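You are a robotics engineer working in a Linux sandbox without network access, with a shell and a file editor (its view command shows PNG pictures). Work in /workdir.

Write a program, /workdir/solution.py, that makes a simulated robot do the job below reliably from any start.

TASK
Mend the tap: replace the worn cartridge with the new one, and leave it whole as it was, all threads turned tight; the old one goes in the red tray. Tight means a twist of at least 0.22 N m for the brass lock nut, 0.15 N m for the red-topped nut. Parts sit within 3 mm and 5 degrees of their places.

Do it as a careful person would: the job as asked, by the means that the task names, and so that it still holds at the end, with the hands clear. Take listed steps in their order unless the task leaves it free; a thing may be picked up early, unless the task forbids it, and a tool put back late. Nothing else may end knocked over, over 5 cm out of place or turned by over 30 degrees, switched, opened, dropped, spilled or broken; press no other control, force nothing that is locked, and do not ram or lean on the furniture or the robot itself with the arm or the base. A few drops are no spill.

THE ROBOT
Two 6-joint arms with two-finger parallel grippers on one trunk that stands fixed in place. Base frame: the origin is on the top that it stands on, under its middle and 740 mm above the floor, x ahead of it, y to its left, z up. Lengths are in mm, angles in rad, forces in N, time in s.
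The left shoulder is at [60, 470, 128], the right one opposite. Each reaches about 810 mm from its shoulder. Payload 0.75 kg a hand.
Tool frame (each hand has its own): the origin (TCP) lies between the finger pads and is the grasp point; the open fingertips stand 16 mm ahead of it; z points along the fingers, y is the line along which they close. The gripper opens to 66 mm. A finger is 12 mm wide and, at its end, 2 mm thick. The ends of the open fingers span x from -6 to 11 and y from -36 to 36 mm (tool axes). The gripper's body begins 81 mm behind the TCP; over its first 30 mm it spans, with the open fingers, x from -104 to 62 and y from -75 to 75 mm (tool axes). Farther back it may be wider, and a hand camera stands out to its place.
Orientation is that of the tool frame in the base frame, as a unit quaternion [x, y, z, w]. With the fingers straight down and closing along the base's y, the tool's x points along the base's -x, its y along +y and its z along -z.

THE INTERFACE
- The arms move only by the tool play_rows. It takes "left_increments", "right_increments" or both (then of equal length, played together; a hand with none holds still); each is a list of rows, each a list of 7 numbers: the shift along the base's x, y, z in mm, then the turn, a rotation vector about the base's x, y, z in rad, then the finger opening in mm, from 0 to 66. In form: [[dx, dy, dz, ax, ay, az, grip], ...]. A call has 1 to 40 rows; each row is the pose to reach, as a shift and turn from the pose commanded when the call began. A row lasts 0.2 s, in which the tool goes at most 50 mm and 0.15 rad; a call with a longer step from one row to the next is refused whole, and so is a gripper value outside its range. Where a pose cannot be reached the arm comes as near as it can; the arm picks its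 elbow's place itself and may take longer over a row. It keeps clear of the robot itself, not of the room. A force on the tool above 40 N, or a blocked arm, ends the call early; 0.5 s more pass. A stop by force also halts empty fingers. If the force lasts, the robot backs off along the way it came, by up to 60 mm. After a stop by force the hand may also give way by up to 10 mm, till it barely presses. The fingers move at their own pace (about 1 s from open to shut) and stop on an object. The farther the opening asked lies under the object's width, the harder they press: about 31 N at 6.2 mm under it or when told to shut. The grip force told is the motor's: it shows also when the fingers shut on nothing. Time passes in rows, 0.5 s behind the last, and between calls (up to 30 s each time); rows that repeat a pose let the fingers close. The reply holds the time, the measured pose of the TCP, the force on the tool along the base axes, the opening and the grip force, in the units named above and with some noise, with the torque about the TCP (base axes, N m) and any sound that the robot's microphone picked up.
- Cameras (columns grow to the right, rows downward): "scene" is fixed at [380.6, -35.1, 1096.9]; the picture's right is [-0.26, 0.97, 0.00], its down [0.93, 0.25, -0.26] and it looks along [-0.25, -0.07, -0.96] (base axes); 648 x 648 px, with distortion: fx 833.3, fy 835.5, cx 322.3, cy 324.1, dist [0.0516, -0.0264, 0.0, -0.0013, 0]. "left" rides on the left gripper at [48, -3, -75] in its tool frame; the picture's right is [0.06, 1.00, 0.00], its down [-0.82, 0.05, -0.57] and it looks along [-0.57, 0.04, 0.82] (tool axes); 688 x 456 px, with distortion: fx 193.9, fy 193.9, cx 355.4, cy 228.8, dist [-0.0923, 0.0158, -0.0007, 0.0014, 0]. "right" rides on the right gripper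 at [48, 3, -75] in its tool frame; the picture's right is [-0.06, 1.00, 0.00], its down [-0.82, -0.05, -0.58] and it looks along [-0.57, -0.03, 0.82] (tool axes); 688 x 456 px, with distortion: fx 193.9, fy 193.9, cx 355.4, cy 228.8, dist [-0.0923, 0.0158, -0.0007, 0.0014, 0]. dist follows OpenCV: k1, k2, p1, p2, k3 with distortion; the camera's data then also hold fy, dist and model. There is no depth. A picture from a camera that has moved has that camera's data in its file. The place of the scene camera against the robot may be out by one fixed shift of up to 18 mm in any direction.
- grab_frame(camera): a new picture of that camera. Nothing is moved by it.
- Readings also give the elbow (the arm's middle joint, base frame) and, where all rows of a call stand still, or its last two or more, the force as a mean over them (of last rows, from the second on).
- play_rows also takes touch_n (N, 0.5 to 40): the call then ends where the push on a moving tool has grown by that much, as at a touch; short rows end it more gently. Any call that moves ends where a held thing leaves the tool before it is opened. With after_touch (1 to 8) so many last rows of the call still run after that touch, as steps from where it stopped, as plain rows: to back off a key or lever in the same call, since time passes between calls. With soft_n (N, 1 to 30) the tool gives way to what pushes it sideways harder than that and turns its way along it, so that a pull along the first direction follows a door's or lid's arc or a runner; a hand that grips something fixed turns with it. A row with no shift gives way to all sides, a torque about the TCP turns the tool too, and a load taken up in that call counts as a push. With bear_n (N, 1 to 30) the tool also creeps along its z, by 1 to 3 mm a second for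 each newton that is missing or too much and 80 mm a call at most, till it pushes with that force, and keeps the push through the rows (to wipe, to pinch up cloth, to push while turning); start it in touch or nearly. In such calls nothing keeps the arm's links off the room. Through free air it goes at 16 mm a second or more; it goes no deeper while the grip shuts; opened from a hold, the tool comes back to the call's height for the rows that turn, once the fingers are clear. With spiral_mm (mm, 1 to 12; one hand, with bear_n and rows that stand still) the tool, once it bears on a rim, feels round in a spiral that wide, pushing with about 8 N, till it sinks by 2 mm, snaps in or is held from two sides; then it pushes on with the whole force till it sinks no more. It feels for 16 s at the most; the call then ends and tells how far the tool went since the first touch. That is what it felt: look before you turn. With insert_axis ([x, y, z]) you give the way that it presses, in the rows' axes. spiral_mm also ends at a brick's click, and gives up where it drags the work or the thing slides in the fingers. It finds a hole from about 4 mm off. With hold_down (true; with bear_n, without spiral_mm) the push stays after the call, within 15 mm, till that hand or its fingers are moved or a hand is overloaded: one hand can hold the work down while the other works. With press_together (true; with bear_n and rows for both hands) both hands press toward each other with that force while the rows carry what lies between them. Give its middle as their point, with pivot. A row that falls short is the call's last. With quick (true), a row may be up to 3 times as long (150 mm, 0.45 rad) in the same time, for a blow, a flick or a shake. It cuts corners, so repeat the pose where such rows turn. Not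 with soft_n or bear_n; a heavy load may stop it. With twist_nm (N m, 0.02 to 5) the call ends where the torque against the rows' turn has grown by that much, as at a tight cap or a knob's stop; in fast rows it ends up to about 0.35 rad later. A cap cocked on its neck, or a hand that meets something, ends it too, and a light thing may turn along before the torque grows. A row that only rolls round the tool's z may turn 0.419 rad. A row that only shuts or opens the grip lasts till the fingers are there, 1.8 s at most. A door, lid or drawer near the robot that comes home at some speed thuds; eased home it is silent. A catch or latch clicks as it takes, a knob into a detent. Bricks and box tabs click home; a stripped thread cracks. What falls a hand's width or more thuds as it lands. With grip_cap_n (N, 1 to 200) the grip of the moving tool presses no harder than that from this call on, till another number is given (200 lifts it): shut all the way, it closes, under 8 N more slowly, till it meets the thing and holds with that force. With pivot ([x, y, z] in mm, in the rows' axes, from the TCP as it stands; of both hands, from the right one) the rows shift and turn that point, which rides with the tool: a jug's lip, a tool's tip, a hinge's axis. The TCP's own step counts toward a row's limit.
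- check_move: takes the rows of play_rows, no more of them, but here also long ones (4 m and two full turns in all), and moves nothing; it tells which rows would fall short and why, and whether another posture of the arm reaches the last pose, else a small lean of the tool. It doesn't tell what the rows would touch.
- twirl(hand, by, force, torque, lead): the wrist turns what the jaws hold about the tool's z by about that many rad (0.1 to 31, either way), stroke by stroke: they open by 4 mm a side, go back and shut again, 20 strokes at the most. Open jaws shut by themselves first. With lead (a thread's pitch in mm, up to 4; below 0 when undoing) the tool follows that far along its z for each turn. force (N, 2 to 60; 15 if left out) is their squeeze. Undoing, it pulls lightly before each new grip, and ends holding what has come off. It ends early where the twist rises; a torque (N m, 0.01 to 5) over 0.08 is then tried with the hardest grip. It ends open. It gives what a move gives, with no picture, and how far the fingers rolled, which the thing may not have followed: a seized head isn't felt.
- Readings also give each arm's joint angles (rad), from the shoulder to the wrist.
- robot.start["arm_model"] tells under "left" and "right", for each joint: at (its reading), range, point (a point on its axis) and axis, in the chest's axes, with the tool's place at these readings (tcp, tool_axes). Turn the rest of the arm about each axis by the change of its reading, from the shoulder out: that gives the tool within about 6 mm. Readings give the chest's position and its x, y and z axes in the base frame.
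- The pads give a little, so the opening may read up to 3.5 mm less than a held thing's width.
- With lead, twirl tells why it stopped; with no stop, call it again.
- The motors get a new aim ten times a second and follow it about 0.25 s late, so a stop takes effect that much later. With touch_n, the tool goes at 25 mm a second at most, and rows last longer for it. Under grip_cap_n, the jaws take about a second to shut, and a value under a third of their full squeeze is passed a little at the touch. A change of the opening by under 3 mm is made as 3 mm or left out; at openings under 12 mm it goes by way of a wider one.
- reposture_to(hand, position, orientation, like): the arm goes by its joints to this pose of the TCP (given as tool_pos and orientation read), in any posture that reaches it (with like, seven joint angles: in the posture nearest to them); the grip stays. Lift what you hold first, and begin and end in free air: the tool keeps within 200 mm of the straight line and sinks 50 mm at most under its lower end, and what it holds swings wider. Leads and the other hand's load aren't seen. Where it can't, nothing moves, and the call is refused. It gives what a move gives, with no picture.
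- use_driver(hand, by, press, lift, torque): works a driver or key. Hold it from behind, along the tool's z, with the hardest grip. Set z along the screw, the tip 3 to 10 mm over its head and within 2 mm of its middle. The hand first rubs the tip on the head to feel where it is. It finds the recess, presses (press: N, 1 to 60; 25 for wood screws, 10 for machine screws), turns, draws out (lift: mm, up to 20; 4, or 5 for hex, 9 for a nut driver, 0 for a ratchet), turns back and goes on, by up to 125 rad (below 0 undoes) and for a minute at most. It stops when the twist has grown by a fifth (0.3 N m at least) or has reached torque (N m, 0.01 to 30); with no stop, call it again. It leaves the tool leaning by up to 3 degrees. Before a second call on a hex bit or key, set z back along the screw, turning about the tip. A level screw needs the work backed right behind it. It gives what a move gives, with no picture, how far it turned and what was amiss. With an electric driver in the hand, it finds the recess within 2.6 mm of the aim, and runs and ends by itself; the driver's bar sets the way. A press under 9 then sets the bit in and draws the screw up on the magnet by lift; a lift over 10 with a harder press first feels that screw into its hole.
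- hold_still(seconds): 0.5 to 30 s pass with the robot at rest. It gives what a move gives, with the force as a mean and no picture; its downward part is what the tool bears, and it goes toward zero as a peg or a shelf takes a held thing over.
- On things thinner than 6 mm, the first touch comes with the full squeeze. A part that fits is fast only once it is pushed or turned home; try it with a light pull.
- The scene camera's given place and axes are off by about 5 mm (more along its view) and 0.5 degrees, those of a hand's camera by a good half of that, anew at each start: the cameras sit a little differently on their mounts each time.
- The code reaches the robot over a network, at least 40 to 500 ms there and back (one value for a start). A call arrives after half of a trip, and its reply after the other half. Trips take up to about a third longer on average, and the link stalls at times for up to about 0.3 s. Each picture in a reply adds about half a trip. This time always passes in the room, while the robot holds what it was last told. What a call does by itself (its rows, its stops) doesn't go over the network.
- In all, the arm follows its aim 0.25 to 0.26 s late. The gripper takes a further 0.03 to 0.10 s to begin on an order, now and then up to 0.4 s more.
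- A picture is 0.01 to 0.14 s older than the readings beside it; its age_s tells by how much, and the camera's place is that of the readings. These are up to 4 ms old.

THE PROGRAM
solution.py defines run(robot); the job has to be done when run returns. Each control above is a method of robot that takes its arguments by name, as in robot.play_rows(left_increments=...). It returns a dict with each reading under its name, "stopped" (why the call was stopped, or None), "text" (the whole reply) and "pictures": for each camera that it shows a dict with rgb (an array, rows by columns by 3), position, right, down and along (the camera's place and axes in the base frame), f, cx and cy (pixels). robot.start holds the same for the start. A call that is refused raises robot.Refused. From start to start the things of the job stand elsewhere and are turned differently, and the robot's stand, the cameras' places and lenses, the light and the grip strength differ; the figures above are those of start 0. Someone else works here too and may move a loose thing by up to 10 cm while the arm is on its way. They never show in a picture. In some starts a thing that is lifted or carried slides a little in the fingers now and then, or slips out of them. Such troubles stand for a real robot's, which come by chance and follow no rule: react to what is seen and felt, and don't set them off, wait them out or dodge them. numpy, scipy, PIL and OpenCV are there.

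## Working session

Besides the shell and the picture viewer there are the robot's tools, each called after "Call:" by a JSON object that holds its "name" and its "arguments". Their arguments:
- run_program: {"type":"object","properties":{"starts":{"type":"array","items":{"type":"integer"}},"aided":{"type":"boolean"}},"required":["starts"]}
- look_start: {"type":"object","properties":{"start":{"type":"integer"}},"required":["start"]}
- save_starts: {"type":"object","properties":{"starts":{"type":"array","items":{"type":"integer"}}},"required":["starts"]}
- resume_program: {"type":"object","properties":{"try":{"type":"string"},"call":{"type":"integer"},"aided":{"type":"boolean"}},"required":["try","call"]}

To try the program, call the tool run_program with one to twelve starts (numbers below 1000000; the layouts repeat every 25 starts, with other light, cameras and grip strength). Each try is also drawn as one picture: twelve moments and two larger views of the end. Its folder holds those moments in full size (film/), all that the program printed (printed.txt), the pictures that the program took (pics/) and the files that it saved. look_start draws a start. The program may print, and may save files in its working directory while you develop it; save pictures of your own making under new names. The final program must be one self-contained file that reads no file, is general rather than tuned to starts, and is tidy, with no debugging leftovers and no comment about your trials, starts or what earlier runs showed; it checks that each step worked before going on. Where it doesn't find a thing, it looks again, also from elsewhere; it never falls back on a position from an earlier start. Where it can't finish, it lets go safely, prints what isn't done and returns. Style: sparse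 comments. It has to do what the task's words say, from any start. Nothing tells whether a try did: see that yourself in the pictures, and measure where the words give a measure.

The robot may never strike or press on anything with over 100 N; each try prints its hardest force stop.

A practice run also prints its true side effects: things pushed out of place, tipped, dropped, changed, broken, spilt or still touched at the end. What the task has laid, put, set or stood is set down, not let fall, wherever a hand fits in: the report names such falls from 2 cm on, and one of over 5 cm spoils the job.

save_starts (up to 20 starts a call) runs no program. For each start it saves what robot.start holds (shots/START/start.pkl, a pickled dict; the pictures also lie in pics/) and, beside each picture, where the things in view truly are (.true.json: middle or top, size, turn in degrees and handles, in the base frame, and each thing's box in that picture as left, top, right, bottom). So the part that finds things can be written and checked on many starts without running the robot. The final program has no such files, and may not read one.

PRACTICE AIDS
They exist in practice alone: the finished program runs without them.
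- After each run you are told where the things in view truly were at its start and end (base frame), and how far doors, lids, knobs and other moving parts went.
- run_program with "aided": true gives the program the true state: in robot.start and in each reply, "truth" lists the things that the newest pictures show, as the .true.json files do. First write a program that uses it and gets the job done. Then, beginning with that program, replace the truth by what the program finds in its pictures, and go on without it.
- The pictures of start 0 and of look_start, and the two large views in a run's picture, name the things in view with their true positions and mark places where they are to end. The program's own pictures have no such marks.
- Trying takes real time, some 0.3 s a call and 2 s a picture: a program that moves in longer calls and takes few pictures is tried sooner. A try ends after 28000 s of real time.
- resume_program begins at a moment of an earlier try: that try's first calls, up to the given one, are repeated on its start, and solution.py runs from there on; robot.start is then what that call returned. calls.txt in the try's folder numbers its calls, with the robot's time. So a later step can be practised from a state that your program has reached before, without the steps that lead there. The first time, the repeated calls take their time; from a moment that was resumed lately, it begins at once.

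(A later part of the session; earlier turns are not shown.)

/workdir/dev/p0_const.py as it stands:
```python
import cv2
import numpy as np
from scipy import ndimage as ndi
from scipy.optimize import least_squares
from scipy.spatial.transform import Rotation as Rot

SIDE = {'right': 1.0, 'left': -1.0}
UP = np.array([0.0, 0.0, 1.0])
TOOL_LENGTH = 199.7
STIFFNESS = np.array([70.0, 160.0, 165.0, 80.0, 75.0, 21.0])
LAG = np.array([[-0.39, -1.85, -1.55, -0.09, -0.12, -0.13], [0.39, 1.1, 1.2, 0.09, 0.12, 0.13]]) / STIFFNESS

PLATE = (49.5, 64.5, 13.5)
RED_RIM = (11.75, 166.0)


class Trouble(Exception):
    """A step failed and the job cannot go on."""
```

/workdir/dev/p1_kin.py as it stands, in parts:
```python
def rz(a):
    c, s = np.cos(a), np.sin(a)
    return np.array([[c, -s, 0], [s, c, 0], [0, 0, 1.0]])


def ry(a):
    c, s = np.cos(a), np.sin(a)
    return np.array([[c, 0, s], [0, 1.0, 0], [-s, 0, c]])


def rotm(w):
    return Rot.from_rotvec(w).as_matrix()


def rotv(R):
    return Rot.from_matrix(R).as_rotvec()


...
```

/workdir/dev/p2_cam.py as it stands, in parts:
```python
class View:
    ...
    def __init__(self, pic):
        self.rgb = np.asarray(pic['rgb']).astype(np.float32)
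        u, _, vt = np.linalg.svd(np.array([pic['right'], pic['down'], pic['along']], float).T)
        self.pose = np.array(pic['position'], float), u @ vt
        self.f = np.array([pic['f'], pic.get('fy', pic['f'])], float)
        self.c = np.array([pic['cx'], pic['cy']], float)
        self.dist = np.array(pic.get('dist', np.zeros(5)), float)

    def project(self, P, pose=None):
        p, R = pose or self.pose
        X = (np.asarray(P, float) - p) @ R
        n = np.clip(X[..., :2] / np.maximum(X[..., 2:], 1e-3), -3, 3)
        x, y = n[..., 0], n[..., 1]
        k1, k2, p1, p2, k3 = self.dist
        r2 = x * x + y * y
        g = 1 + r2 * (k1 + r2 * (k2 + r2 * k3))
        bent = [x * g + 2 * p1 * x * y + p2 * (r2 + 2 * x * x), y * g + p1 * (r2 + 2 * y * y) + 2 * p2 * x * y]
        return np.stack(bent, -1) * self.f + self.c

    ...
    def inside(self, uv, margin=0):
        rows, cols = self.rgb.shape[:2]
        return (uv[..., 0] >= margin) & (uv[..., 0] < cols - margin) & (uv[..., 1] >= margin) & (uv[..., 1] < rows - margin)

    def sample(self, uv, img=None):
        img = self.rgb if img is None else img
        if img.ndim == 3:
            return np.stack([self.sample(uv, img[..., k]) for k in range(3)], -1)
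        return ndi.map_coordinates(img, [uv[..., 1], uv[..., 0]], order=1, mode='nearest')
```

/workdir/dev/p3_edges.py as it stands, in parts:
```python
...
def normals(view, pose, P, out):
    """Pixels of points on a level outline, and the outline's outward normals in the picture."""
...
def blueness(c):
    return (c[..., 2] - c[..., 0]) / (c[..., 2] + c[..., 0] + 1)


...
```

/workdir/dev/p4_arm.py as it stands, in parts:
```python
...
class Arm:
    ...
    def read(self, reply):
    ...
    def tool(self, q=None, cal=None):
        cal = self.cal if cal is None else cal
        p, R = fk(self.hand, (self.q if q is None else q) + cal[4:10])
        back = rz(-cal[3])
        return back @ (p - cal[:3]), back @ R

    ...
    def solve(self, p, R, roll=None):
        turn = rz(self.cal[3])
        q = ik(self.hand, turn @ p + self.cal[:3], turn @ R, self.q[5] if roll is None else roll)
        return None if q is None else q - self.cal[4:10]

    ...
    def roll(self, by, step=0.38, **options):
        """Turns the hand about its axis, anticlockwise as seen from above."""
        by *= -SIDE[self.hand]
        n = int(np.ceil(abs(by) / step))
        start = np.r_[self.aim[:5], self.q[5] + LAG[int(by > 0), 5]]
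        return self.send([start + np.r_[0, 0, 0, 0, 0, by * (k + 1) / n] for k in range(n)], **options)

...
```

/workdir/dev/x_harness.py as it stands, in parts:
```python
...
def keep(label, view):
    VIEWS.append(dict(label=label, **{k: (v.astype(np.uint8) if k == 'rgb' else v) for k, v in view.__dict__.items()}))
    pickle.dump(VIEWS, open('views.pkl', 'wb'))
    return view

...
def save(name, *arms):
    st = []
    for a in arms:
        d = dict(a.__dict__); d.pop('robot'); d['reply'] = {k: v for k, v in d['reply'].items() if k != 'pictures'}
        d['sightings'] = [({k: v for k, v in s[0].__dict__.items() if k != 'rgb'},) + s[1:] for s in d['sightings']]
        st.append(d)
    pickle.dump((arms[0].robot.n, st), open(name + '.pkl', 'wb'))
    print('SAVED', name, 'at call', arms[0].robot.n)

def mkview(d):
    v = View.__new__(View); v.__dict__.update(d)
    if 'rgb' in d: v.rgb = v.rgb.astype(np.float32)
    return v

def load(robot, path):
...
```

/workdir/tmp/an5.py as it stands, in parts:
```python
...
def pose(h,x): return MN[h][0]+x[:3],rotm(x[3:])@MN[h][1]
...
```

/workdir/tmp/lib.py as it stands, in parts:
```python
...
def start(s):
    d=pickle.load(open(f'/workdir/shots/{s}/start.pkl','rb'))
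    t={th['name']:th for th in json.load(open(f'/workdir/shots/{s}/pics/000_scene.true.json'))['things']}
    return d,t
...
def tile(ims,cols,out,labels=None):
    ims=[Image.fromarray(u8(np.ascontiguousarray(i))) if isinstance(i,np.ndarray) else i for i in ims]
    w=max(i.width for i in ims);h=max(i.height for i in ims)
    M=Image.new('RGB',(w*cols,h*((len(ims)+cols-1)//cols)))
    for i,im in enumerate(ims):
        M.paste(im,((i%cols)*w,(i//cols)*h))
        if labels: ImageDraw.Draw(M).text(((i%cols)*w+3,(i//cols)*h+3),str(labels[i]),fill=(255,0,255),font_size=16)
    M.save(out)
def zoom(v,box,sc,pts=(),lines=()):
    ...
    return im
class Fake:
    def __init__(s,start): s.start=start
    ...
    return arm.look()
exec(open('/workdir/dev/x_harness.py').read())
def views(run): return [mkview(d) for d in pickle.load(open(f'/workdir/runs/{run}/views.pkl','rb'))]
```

View /workdir/tmp/a.png

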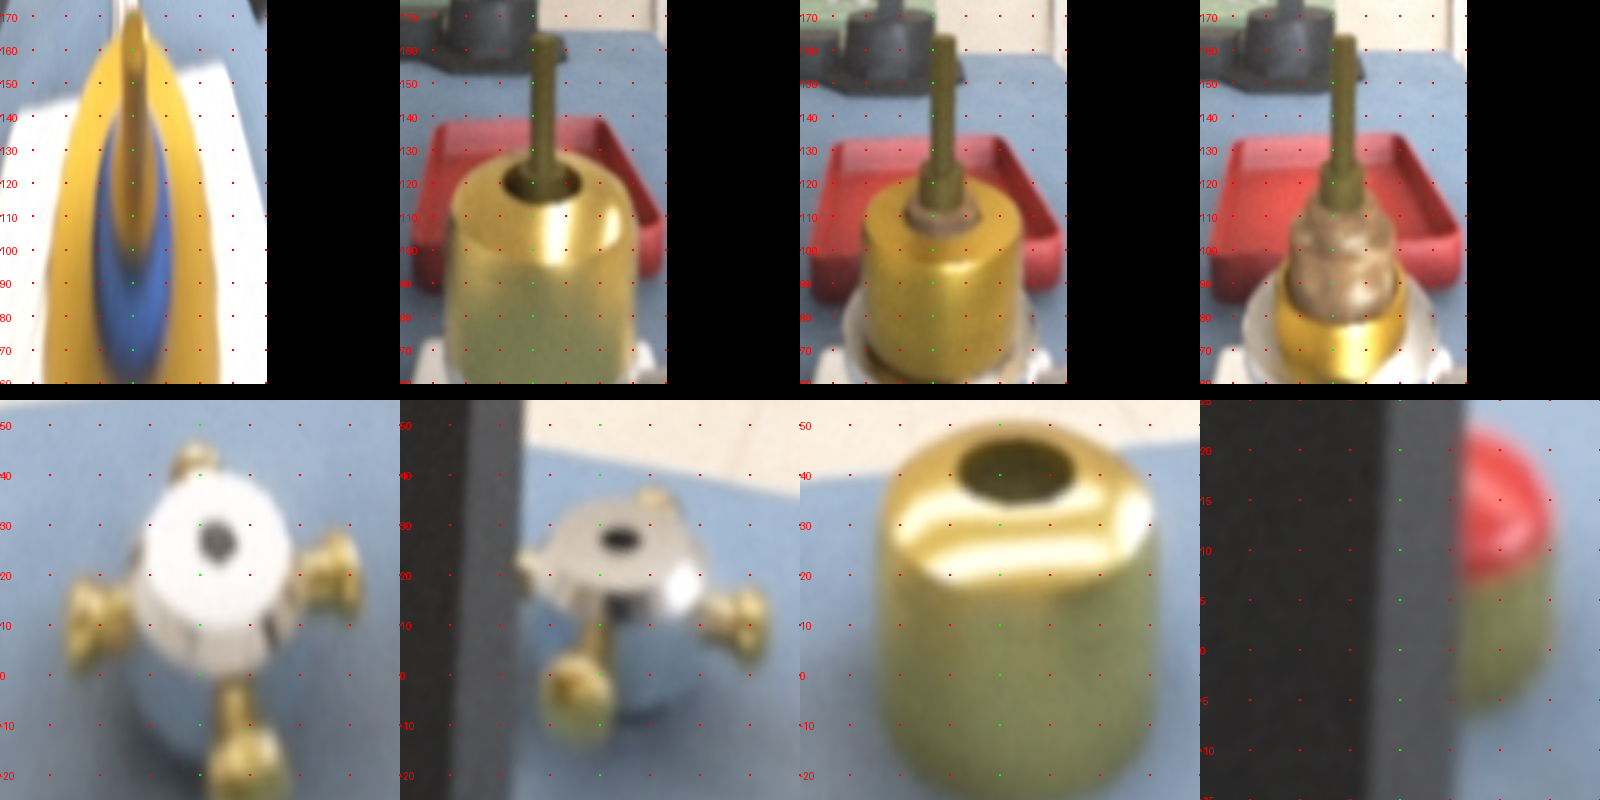

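View /workdir/tmp/z.png

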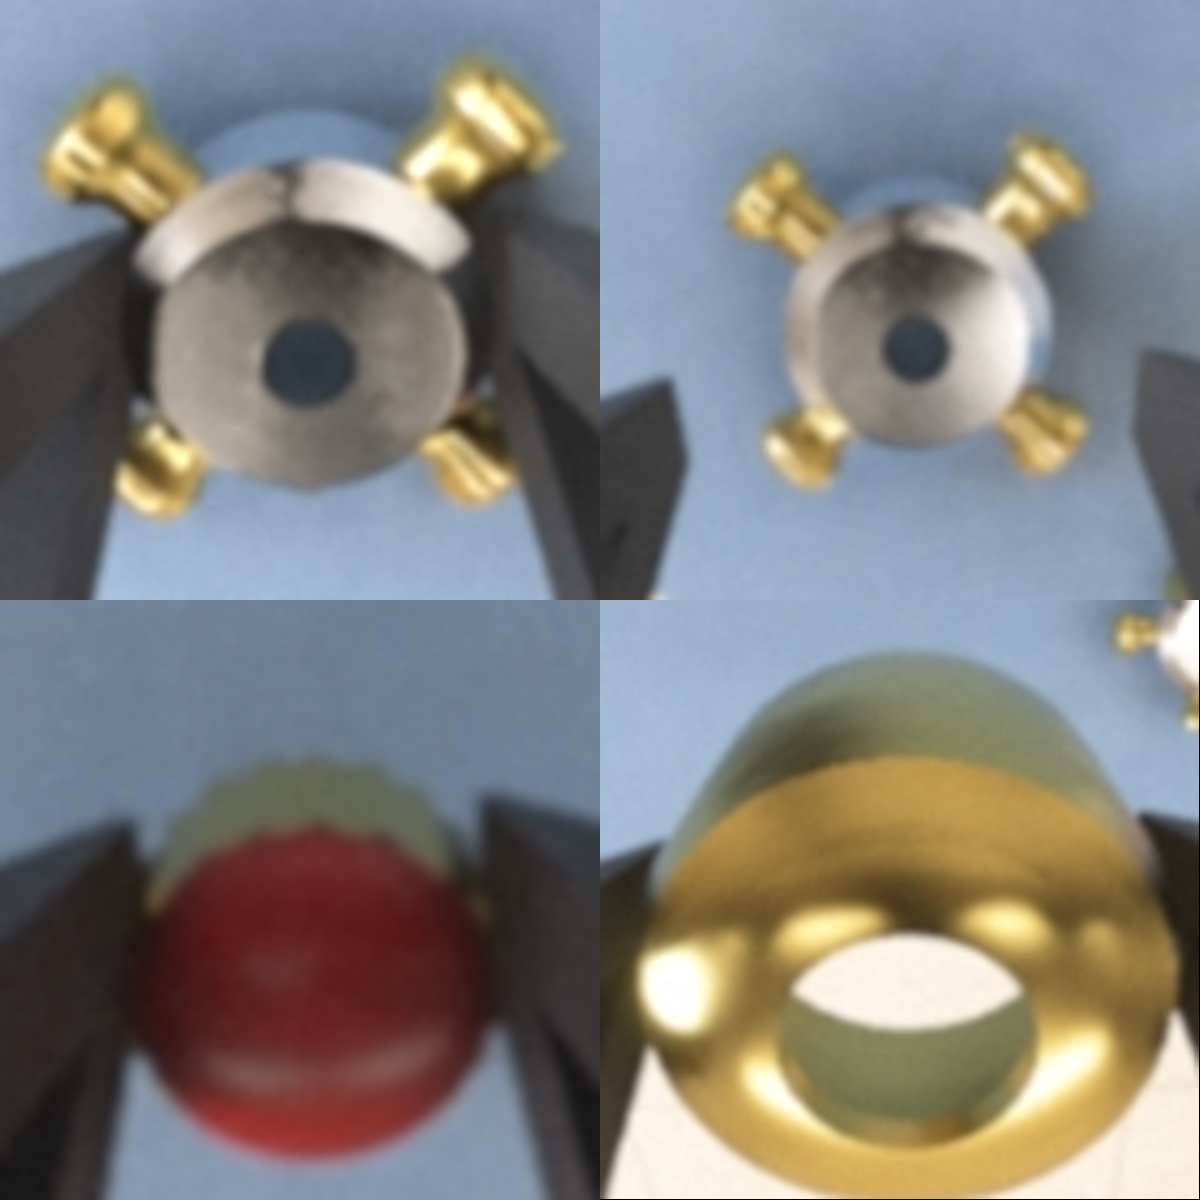

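```bash
cd /workdir && cat > dev/p3b_shapes.py <<'E'


def lathe(profile, creases=(), n=48):
    """Edge elements of a turned solid: point, direction, the normals either side, and whether it always shows."""
    profile = np.array(profile, float)
    a = np.arange(n) * 2 * np.pi / n

    def spin(r, z, lag=0.0):
        return np.c_[r * np.cos(a + lag), r * np.sin(a + lag), z + 0 * a]

    runs = np.diff(profile, axis=0)
    faces = runs[:, ::-1] * [1, -1] / np.linalg.norm(runs, axis=1)[:, None]
    rows = []
    for k, (run, face) in enumerate(zip(runs, faces)):
        if k:
            thin = max(1, round(14 / profile[k, 0]))
            rows.append(np.c_[spin(*profile[k]), spin(1, 0, np.pi / 2), spin(*faces[k - 1]), spin(*face), [k in creases] * n][::thin])
        count = int(np.linalg.norm(run) / 2.2) if face[0] > 0.1 else 0
        for t in (np.arange(count) + 0.5) / max(count, 1):
            rows.append(np.c_[spin(*(profile[k] + t * run)), spin(*run), spin(*face, -np.pi / n), spin(*face, np.pi / n), 0 * a])
    return np.vstack(rows)


class Shape:
    """A turned part in its own frame: origin in the middle of its foot, z along its axis."""

    def __init__(self, profile, creases=(), knob=None):
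        self.profile = np.array(profile, float)
        self.height = self.profile[:, 1].max()
        self.elements = lathe(profile, creases)
        for k in range(4 if knob else 0):
            turn = rz(k * np.pi / 2) @ ry(np.pi / 2)
            e = lathe(knob[1], n=24)
            e[:, :12] = (e[:, :12].reshape(-1, 4, 3) @ turn.T).reshape(-1, 12)
            e[:, 2] += knob[0]
            self.elements = np.vstack([self.elements, e])

    def shows(self, P, eye):
        """Which points the part itself does not hide."""
        ray = (eye - P) / np.linalg.norm(eye - P, axis=1)[:, None]
        X = P[:, None] + ray[:, None] * np.arange(1.0, 60, 2.0)[:, None]
        wall = self.profile[1:-1]
        radius = np.interp(X[..., 2], wall[:, 1] + 1e-3 * np.arange(len(wall)), wall[:, 0], 0, 0)
        return ~(np.hypot(X[..., 0], X[..., 1]) < radius - 0.3).any(1)

    def outline(self, eye):
        """Points and directions of the edges seen from eye."""
        e = self.elements
        a, b = (((eye - e[:, :3]) * e[:, k:k + 3]).sum(1) > 0 for k in (6, 9))
        e = e[(a != b) | (a & (e[:, 12] > 0))]
        e = e[self.shows(e[:, :3], eye)]
        return e[:, :3], e[:, 3:6]


def colour_edges(view, uv, n, reach):
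    """The clearest change of colour along each normal: which were found, and their pixels."""
    s = np.arange(-reach - 1, reach + 1.01, 0.25)
    c = view.sample(uv[:, None] + n[:, None] * s[:, None], view.tint)
    g = np.linalg.norm(np.gradient(c, 0.25, axis=1), axis=2)
    g = ndi.gaussian_filter1d(g, 2, axis=1, mode='nearest')
    peak = (g >= np.roll(g, 1, 1)) & (g > np.roll(g, -1, 1)) & (abs(s) <= reach) & (g > 3.5)
    k = np.clip(np.where(peak, g / (1 + (s / reach) ** 2), -1).argmax(1), 1, len(s) - 2)
    r = np.arange(len(uv))
    shift = s[k] + 0.125 * (g[r, k - 1] - g[r, k + 1]) / np.minimum(g[r, k - 1] - 2 * g[r, k] + g[r, k + 1], -1e-6)
    return peak[r, k] & view.inside(uv, 4), uv + n * np.clip(shift, -reach, reach)[:, None]


def traced(view, shape, p, R):
    """A posed shape's visible edges: points in its own frame, their pixels and normals."""
    P, T = shape.outline((view.pose[0] - p) @ R)
    uv = view.project(P @ R.T + p)
    t = view.project((P + 0.02 * T) @ R.T + p) - uv
    return P, uv, t[:, ::-1] * [1, -1] / (np.linalg.norm(t, axis=1)[:, None] + 1e-9)


def fit_shape(view, shape, p, R, spread, reaches=(4, 2.5, 1.5)):
    """Refines a pose on the picture's edges; spread is how far its shift and turn may be out.

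    Returns the pose and the share of the outline that lies on an edge.
    """
    x, spread = np.zeros(6), np.asarray(spread, float)

    def posed(x):
        return p + x[:3], rotm(x[3:]) @ R

    def gaps(x):
        q, Q = posed(x)
        return ((view.project(P @ Q.T + q) - uv) * n).sum(1)

    for reach in reaches:
        P, uv, n = traced(view, shape, *posed(x))
        found, uv = colour_edges(view, uv, n, reach)
        x = least_squares(lambda x: np.r_[gaps(x)[found] / (0.25 * reach), x / spread], x, loss='cauchy', x_scale=spread, max_nfev=12).x
    return *posed(x), float(np.mean(found & (abs(gaps(x)) < 0.8)))
E
python3 - <<'E'
s=open('/workdir/dev/p2_cam.py').read()
s=s.replace("""        self.rgb = np.asarray(pic['rgb']).astype(np.float32)
""","""        self.develop(np.asarray(pic['rgb']).astype(np.float32))
""").replace("""    def project(self""","""    def develop(self, rgb):
        \"\"\"Takes out the camera's brightness and colour cast, with the blue table top as the reference.\"\"\"
        some = rgb[::4, ::4].reshape(-1, 3)
        some = some[(abs(blueness(some) - 0.17) < 0.11) & (some[:, 1] > 80)]
        self.rgb = rgb * (TABLE / np.median(some, 0)).astype(np.float32) if len(some) > 200 else rgb
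        self.tint = cv2.GaussianBlur(self.rgb @ np.float32([[0.2, 0.9, 0], [0.2, -0.9, 1], [0.2, 0, -1]]), (0, 0), 0.5)

    def project(self""",1)
open('/workdir/dev/p2_cam.py','w').write(s)
s=open('/workdir/dev/p0_const.py').read()
s=s.replace("PLATE =","TABLE = np.array([114.0, 134.0, 156.0])\nPLATE =")
open('/workdir/dev/p0_const.py','w').write(s)
s=open('/workdir/dev/x_harness.py').read()
s=s.replace("if 'rgb' in d: v.rgb = v.rgb.astype(np.float32)","if 'rgb' in d: v.develop(v.rgb.astype(np.float32))")
s=s.replace("{k: (v.astype(np.uint8) if k == 'rgb' else v) for k, v in view.__dict__.items()}","{k: v for k, v in view.__dict__.items() if k not in ('rgb', 'tint', 'raw', 'classes')}, rgb=getattr(view, 'raw', np.clip(view.rgb, 0, 255)).astype(np.uint8)")
s=s.replace("if k != 'rgb'},) + s[1:]","if k not in ('rgb', 'tint', 'raw', 'classes')},) + s[1:]")
open('/workdir/dev/x_harness.py','w').write(s)
E
cat > tmp/m2.py <<'E'
exec(open('/workdir/tmp/lib.py').read())
V={k:views(glob.glob(f'/workdir/runs/{k}*')[0].split('/')[-1]) for k in ['006','010','011','012','015','016','018','019','023','024','026']}
arm,=load(Fake(pickle.load(open('/workdir/shots/0/start.pkl','rb'))),'/workdir/runs/023_start0/s0.pkl')
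def hand(v,drop):
    p,R=arm.tool(v.q); return p+R[:,2]*drop
def mk(name,x):
    if name=='red': return Shape([(0,0),(x[0],0),(x[0],x[1]),(x[2],x[3]),(0,x[4])],creases=(2,))
    if name=='handle': return Shape([(0,0),(x[0],0),(x[0],x[1]),(x[2],28),(x[3],28),(x[3],20)],creases=(2,3,4),knob=(x[4],[(x[5],17.5),(x[5]+1e-3,x[6]),(x[7],x[8]),(x[7],x[9]),(x[10],x[11]),(0,x[11]+.3)]))
    if name=='dome': return Shape([(0,0),(x[0],0),(x[0],x[1]),(x[2],33.5),(x[3],37.5),(x[4],40),(x[4],30)],creases=(2,5))
    if name=='lock': return Shape([(0,0),(x[0],0),(x[0],x[1]),(x[2],x[1]),(x[2],20)],creases=(2,3))
    if name=='cart': return Shape([(0,0),(x[0],0),(x[1],x[2]),(x[3],x[2]+.01),(x[3],x[4]),(x[5],x[4]+.01),(x[5],x[6]),(x[7],x[6]+.01),(x[7],88),(0,88)])
X0=dict(red=[12,13,8,15.5,16.5],handle=[17,23.5,14,3.9,14,3.7,23.5,6,25.5,28,3.5,29.5],dome=[28.4,27,25.5,20,12],lock=[23.7,29,11.7],cart=[16,16,30,11,38,7,47,3.6])
H=lambda k,i,d:(V[k][i],hand(V[k][i],d),1)
T=lambda k,i,p:(V[k][i],np.array(p,float),0)
S=dict(red=[H('010',0,19.3),H('010',1,19.3),H('026',3,18.4),H('026',4,18.4),T('010',3,(130,-110,0)),T('026',1,(129.3,-110,0)),T('026',2,(130,-110,0)),T('016',1,(130,-110,0)),T('023',1,(130,-110,0))],
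 handle=[H('010',8,28),H('024',5,27.4),H('024',6,27.4),H('024',7,27.4),T('011',1,(130.3,-189.3,0)),T('024',3,(130,-189,0)),T('024',4,(130,-189,0)),T('016',1,(130,-189,0)),T('023',2,(130,-189,0)),T('018',2,(130,-189,0))],
 dome=[H('011',10,29.4),H('023',4,27.2),H('023',5,27.2),H('023',6,27.2),T('012',1,(130,-281,0)),T('023',2,(130,-281,0)),T('023',3,(130,-281,0)),T('018',1,(130,-281,0)),T('011',5,(0,0,79)),T('011',7,(0,0,79))],
 lock=[H('015',1,24.5),H('016',0,24.5),T('016',1,(50,-170,0)),T('012',5,(0,0,81)),T('012',7,(0,0,81)),T('018',4,(50,-170,0))],
 cart=[H('016',9,39),H('016',10,39),H('018',3,39),H('018',4,39),T('018',1,(7,-249,0)),T('018',2,(7,-249,0)),T('018',0,(-1,135,4)),T('016',5,(0,0,76))])
if __name__=='__main__':
  ims=[]
  for name in sys.argv[1:]:
    x=np.array(X0[name],float); poses=[[p,np.eye(3)] for v,p,h in S[name]]
    for it in range(4):
        sh=mk(name,x); data=[]
        for (v,p0,h),po in zip(S[name],poses):
            sp=[4,4,3 if h else 1.5,.02 if h else .005,.02 if h else .005,.1 if name=='handle' else 1e-4]
            p,R,q=fit_shape(v,sh,po[0] if it else p0,po[1],sp,(6,4,2.5,1.5) if it==0 else (2.5,1.5)); po[:]=p,R
            eye=(v.pose[0]-p)@R
            e=sh.elements; a,b=(((eye-e[:,:3])*e[:,k:k+3]).sum(1)>0 for k in (6,9)); idx=np.where((a!=b)|(a&(e[:,12]>0)))[0]; idx=idx[sh.shows(e[idx,:3],eye)]
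            P,uv,n=traced(v,sh,p,R); f,uv=colour_edges(v,uv,n,2.5 if it<2 else 1.5); data.append((v,p,R,idx[f],uv[f],n[f],p0,h))
            if it==3:
                print(name,v.label,'dp',p-p0,'rot',np.degrees(rotv(R)),'q %.2f'%q,len(P))
                P,u0,n=traced(v,sh,p,R); c=(u0.min(0)+u0.max(0))/2; r=min((u0.max(0)-u0.min(0)).max()/2+6,110)
                ims.append(zoom(v,(c[0]-r,c[1]-r,c[0]+r,c[1]+r),160/r,[(u0,'lime')]).resize((320,320)))
        if it==3: break
        E0=sh.elements[:,:3]; J=[]
        for k in range(len(x)):
            d=np.zeros(len(x)); d[k]=1e-4; E1=mk(name,x+d).elements[:,:3]; J.append((E1-E0)/1e-4 if E1.shape==E0.shape else 0*E0)
        J=np.array(J)
        def res(y):
            E=E0+np.tensordot(y[:len(x)],J,1); out=[(x+y[:len(x)]-X0[name])/1.0]
            for (v,p,R,idx,uv,n,p0,h),d in zip(data,y[len(x):].reshape(-1,3)):
                out.append(((v.project(E[idx]@R.T+p+d)-uv)*n).sum(1)/0.5); out+=[[(p+d-p0)[2]/(.7)]]*6
            return np.concatenate(out)
        y=least_squares(res,np.zeros(len(x)+3*len(data)),loss='cauchy').x; x=x+y[:len(x)]
        for po,d in zip(poses,y[len(x):].reshape(-1,3)): po[0]=po[0]+d
        print(name,x)
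  tile(ims,5,'/workdir/tmp/a.png')
E
python3 tmp/m2.py red handle
```

```text
Traceback (most recent call last):
  File "/workdir/tmp/m2.py", line 3, in <module>
    arm,=load(Fake(pickle.load(open('/workdir/shots/0/start.pkl','rb'))),'/workdir/runs/023_start0/s0.pkl')
         ~~~~^^^^^^^^^^^^^^^^^^^^^^^^^^^^^^^^^^^^^^^^^^^^^^^^^^^^^^^^^^^^^^^^^^^^^^^^^^^^^^^^^^^^^^^^^^^^^^
  File "<string>", line 47, in load
  File "<string>", line 9, in __init__
AttributeError: 'Fake' object has no attribute 'Refused'
```

View /workdir/tmp/a.png

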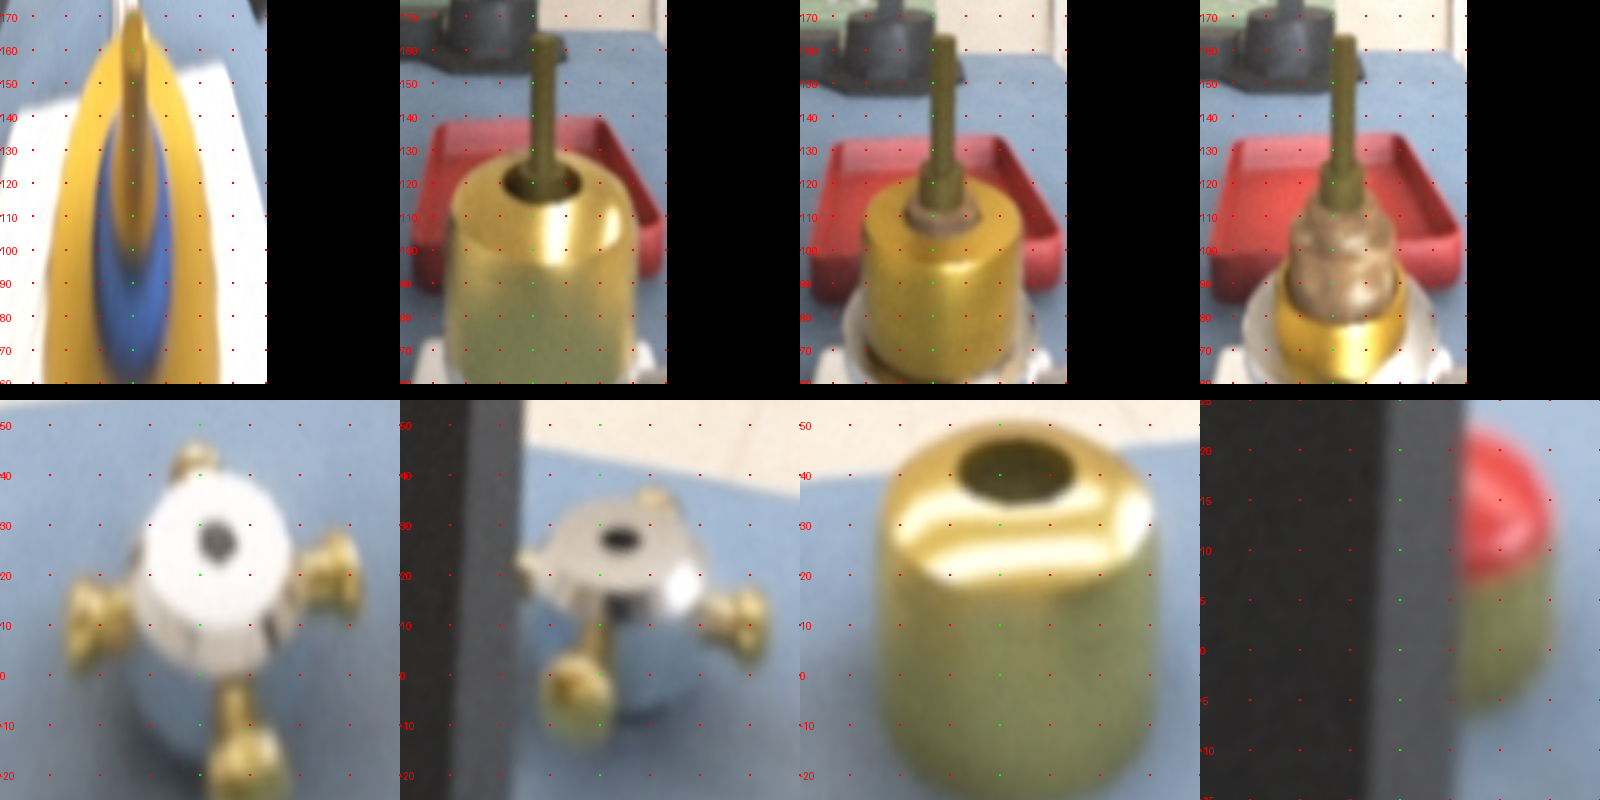

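```bash
cd /workdir && sed -i 's/^class Fake:/class Fake:\n    Refused=Exception/' tmp/lib.py && python3 tmp/m2.py red handle
```

```text
red [11.9  13.38  8.   15.5  16.5 ]
red [11.86 13.61  8.   15.5  16.5 ]
red [11.86 13.72  8.   15.5  16.5 ]
red lifted dp [0.51 0.13 0.05] rot [ 1.5 -0.8  0. ] q 0.76 80
red spot dp [ 0.59 -0.18  0.35] rot [-0.03 -1.73 -0.  ] q 0.76 80
red red held dp [-0.15 -0.11  0.8 ] rot [ 0.02 -2.19  0.  ] q 0.75 80
red red held dp [-0.19  0.34 -0.48] rot [2.14 0.4  0.  ] q 0.73 79
red left dp [-0.33 -0.02  0.68] rot [-0.02  0.01 -0.  ] q 0.80 81
red red dp [-0.16  0.08  0.24] rot [-0.15 -0.14 -0.  ] q 0.80 80
red red dp [ 0.   -0.08  1.08] rot [-0.13 -0.62 -0.  ] q 0.86 80
red left dp [ 4.15 -1.4  -2.22] rot [ 1.16 -2.49 -0.01] q 0.96 83
red dome dp [ 4.52  8.97 -8.27] rot [ 3.89  0.09 -0.  ] q 0.83 83
handle [17.34 22.24 14.    4.22 14.56  4.01 22.64  5.88 25.38 28.02  4.75 29.1 ]
handle [17.37 22.1  13.98  4.29 15.08  4.09 22.05  5.96 25.85 26.92  4.25 29.03]
handle [17.5  22.75 13.95  4.29 15.57  4.1  22.11  5.53 24.67 27.72  4.23 28.81]
handle lifted dp [ 1.71  0.74 -0.91] rot [ 1.69 -3.89 -0.1 ] q 0.54 185
handle handle held dp [ 0.97  0.31 -0.03] rot [ 1.88 -3.13  0.31] q 0.61 185
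handle handle held dp [ 1.35  0.98 -0.64] rot [ 3.18 -3.51 -0.34] q 0.56 186
handle handle held dp [ 1.06  0.96 -0.5 ] rot [ 2.71 -2.94 -0.5 ] q 0.53 186
handle left dp [-0.03  1.1   0.48] rot [ 2.28 -2.41  0.09] q 0.75 186
handle handle dp [-1.2   0.43  1.94] rot [ 1.08 -0.71 -0.04] q 0.75 190
handle handle dp [0.81 0.31 0.86] rot [ 1.49 -3.39  0.01] q 0.77 186
handle left dp [ 1.78 -3.93 -1.1 ] rot [-0.99 -3.77 -1.07] q 0.71 189
handle dome dp [2.13 1.63 0.37] rot [ 0.81 -1.91  0.25] q 0.71 199
handle new dp [ 4.46 -3.83 -1.73] rot [-0.74 -2.09 -0.25] q 0.61 185
```

View /workdir/tmp/a.png

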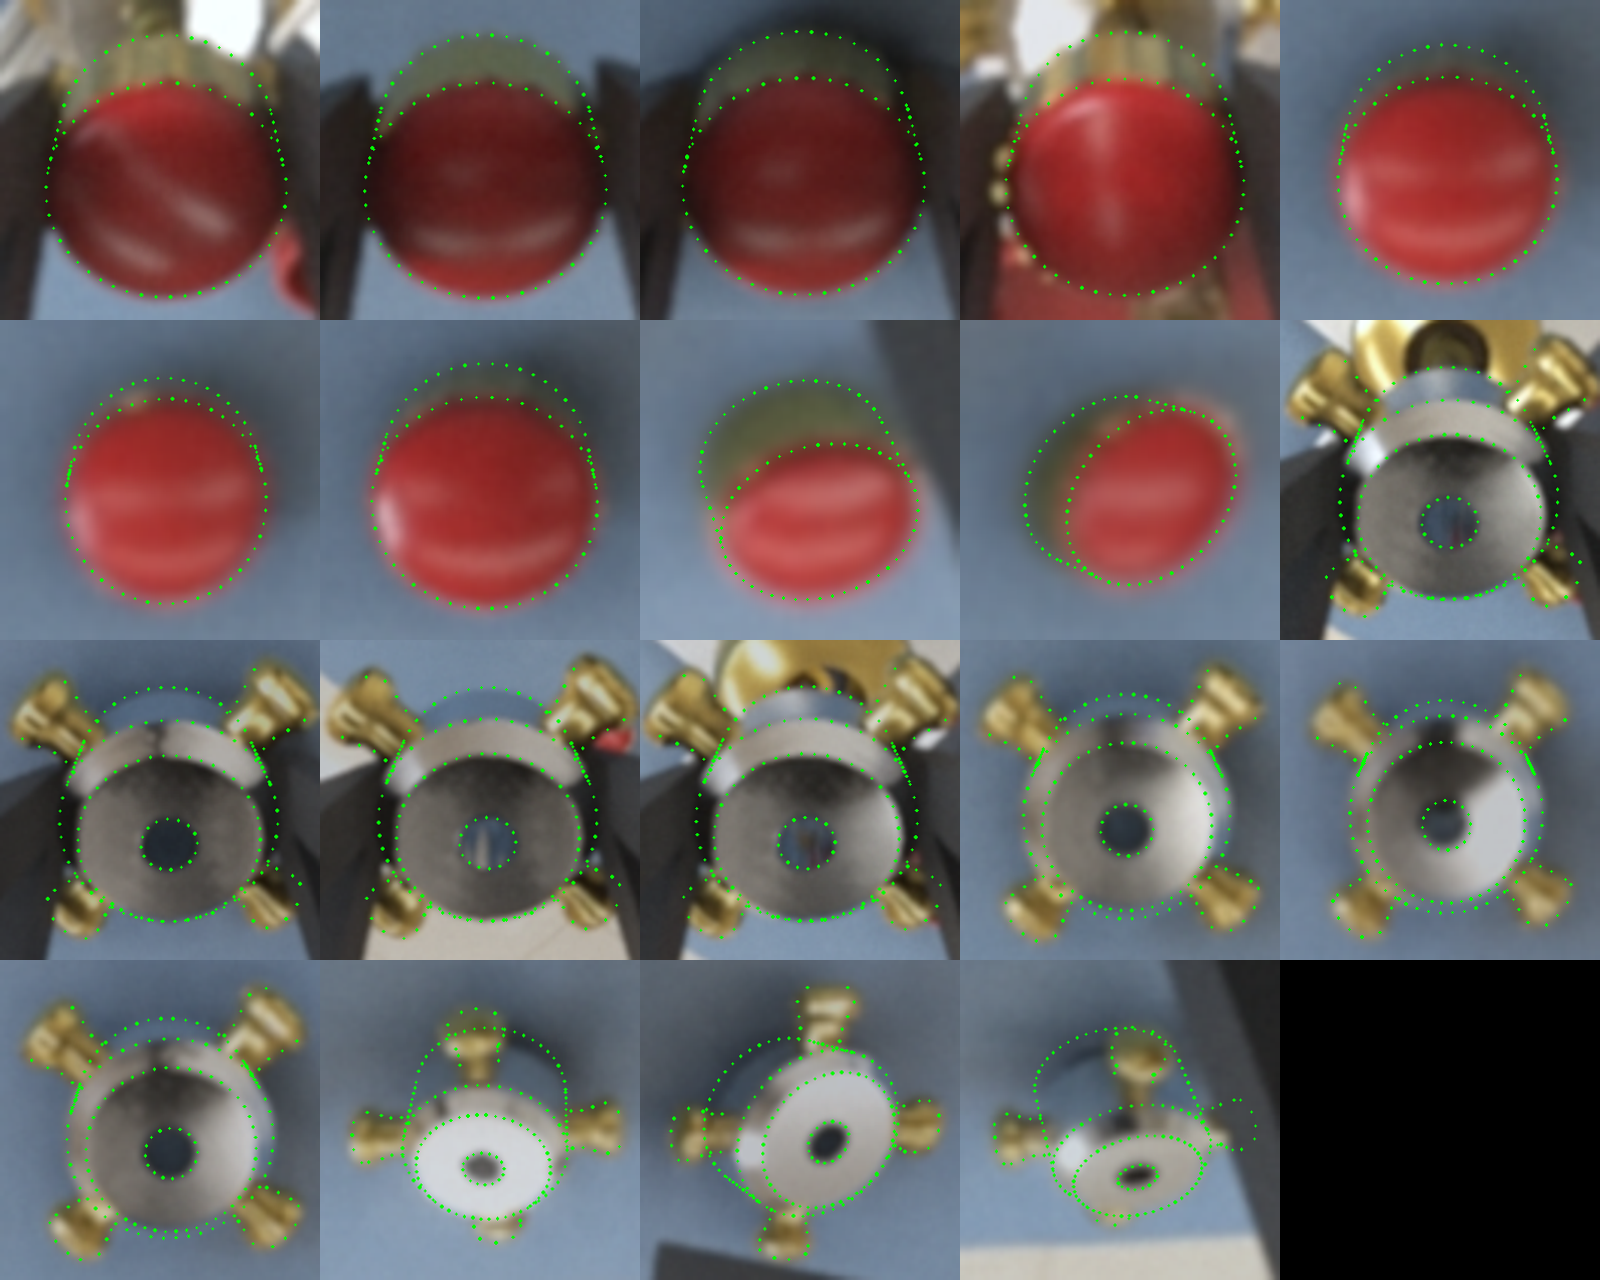

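```bash
cd /workdir && python3 - <<'E'
s=open('/workdir/dev/p3b_shapes.py').read()
old=s[s.index("        x = least_squares(lambda x: np.r_[gaps"):s.index("    return *posed(x), float")]
new="""        J = np.array([(gaps(x + d) - gaps(x)) * 100 for d in np.diag(spread) / 100]).T
        for _ in range(6):
            e = gaps(x)
            w = found / (1 + (e / (0.25 * reach)) ** 2)
            x -= spread * np.linalg.solve((J.T * w) @ J + np.eye(6), (J.T * w) @ e + x / spread)
"""
s=s.replace(old,new)
open('/workdir/dev/p3b_shapes.py','w').write(s)
s=open('/workdir/tmp/m2.py').read()
s=s.replace(".02 if h else .005,.02 if h else .005",".002,.002")
open('/workdir/tmp/m2.py','w').write(s)
E
python3 tmp/m2.py red handle | grep -v dp; python3 tmp/m2.py dome lock cart
```

```text
red [11.99 12.9   8.   15.5  16.5 ]
red [11.99 12.91  8.   15.5  16.5 ]
red [12.01 12.89  8.   15.5  16.5 ]
handle [17.53 23.03 14.18  4.39 16.06  4.06 23.07  5.91 25.22 28.13  3.43 29.2 ]
handle [17.54 23.04 14.19  4.38 16.8   4.14 22.3   5.93 25.18 27.89  4.16 28.72]
handle [17.58 23.16 14.2   4.37 16.85  4.11 21.84  5.99 25.31 27.79  4.63 28.57]
dome [28.18 29.83 27.39 23.3  12.28]
dome [28.03 28.24 27.35 23.75 12.25]
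dome [28.07 26.95 27.3  23.91 12.26]
dome lifted dp [0.28 0.08 2.4 ] rot [ 0.02 -0.08  0.  ] q 0.82 142
dome dome held dp [1.37 0.07 2.13] rot [ 0.09 -0.05 -0.  ] q 0.78 142
dome dome held dp [ 1.27 -0.12  2.16] rot [ 0.09 -0.14 -0.  ] q 0.75 142
dome dome held dp [ 1.06 -0.22  2.24] rot [ 0.06 -0.14 -0.  ] q 0.73 142
dome left dp [ 1.76  2.72 -0.32] rot [ 0.   -0.01 -0.  ] q 0.64 139
dome dome dp [ 2.72  2.78 -3.5 ] rot [-0.   -0.06  0.  ] q 0.79 138
dome dome dp [1.81 2.48 0.69] rot [ 0.02 -0.03 -0.  ] q 0.68 139
dome new dp [ 0.26 -2.41 -1.05] rot [0.01 0.02 0.  ] q 0.76 150
dome dome dp [ 2.18 -0.39  2.13] rot [-0.05  0.03 -0.  ] q 0.72 149
dome above dome dp [0.34 0.88 2.49] rot [ 0.03  0.05 -0.  ] q 0.75 138
lock [23.52 28.92 11.93]
lock [23.53 28.87 11.95]
lock [23.52 28.89 11.94]
lock lifted dp [ 0.01 -0.01  0.42] rot [-0.   -0.02  0.  ] q 0.71 137
lock down dp [ 0.01 -0.15  1.2 ] rot [-0.03 -0.04  0.  ] q 0.84 138
lock left dp [-0.71  0.13 -2.4 ] rot [-0.01 -0.03  0.  ] q 0.86 138
lock lock dp [2.53 1.39 0.43] rot [-0.01  0.   -0.  ] q 0.64 143
lock above lock dp [ 1.26  0.55 -0.48] rot [-0.02  0.06 -0.  ] q 0.78 138
lock held dp [-0.25 -1.59 -0.53] rot [-0.   -0.03  0.  ] q 0.49 143
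cart [15.72 15.95 29.46 10.57 38.7   6.59 48.66  3.74]
cart [15.7  15.96 29.35 10.6  38.51  6.61 48.74  3.76]
cart [15.75 15.92 29.56 10.66 38.46  6.67 48.71  3.78]
cart lifted dp [ 1.29 -0.03  0.  ] rot [-0.19 -0.02 -0.  ] q 0.64 156
cart lifted dp [ 1.34 -0.   -0.03] rot [-0.28 -0.   -0.  ] q 0.65 156
cart closed dp [6.89 0.28 1.12] rot [ 0.12 -0.03 -0.  ] q 0.72 151
cart held dp [ 7.98 -0.27 -4.27] rot [ 0.15 -0.01  0.  ] q 0.41 154
cart new dp [ 0.12  0.97 -1.03] rot [ 0.02 -0.06  0.  ] q 0.73 165
cart new dp [ 0.68  0.89 -1.31] rot [ 0.01 -0.05  0.  ] q 0.77 160
cart tray dp [-3.14 -0.37  1.1 ] rot [-0.04 -0.01 -0.  ] q 0.73 165
cart cart dp [ 2.54  0.31 -0.13] rot [0.01 0.14 0.  ] q 0.66 149
```

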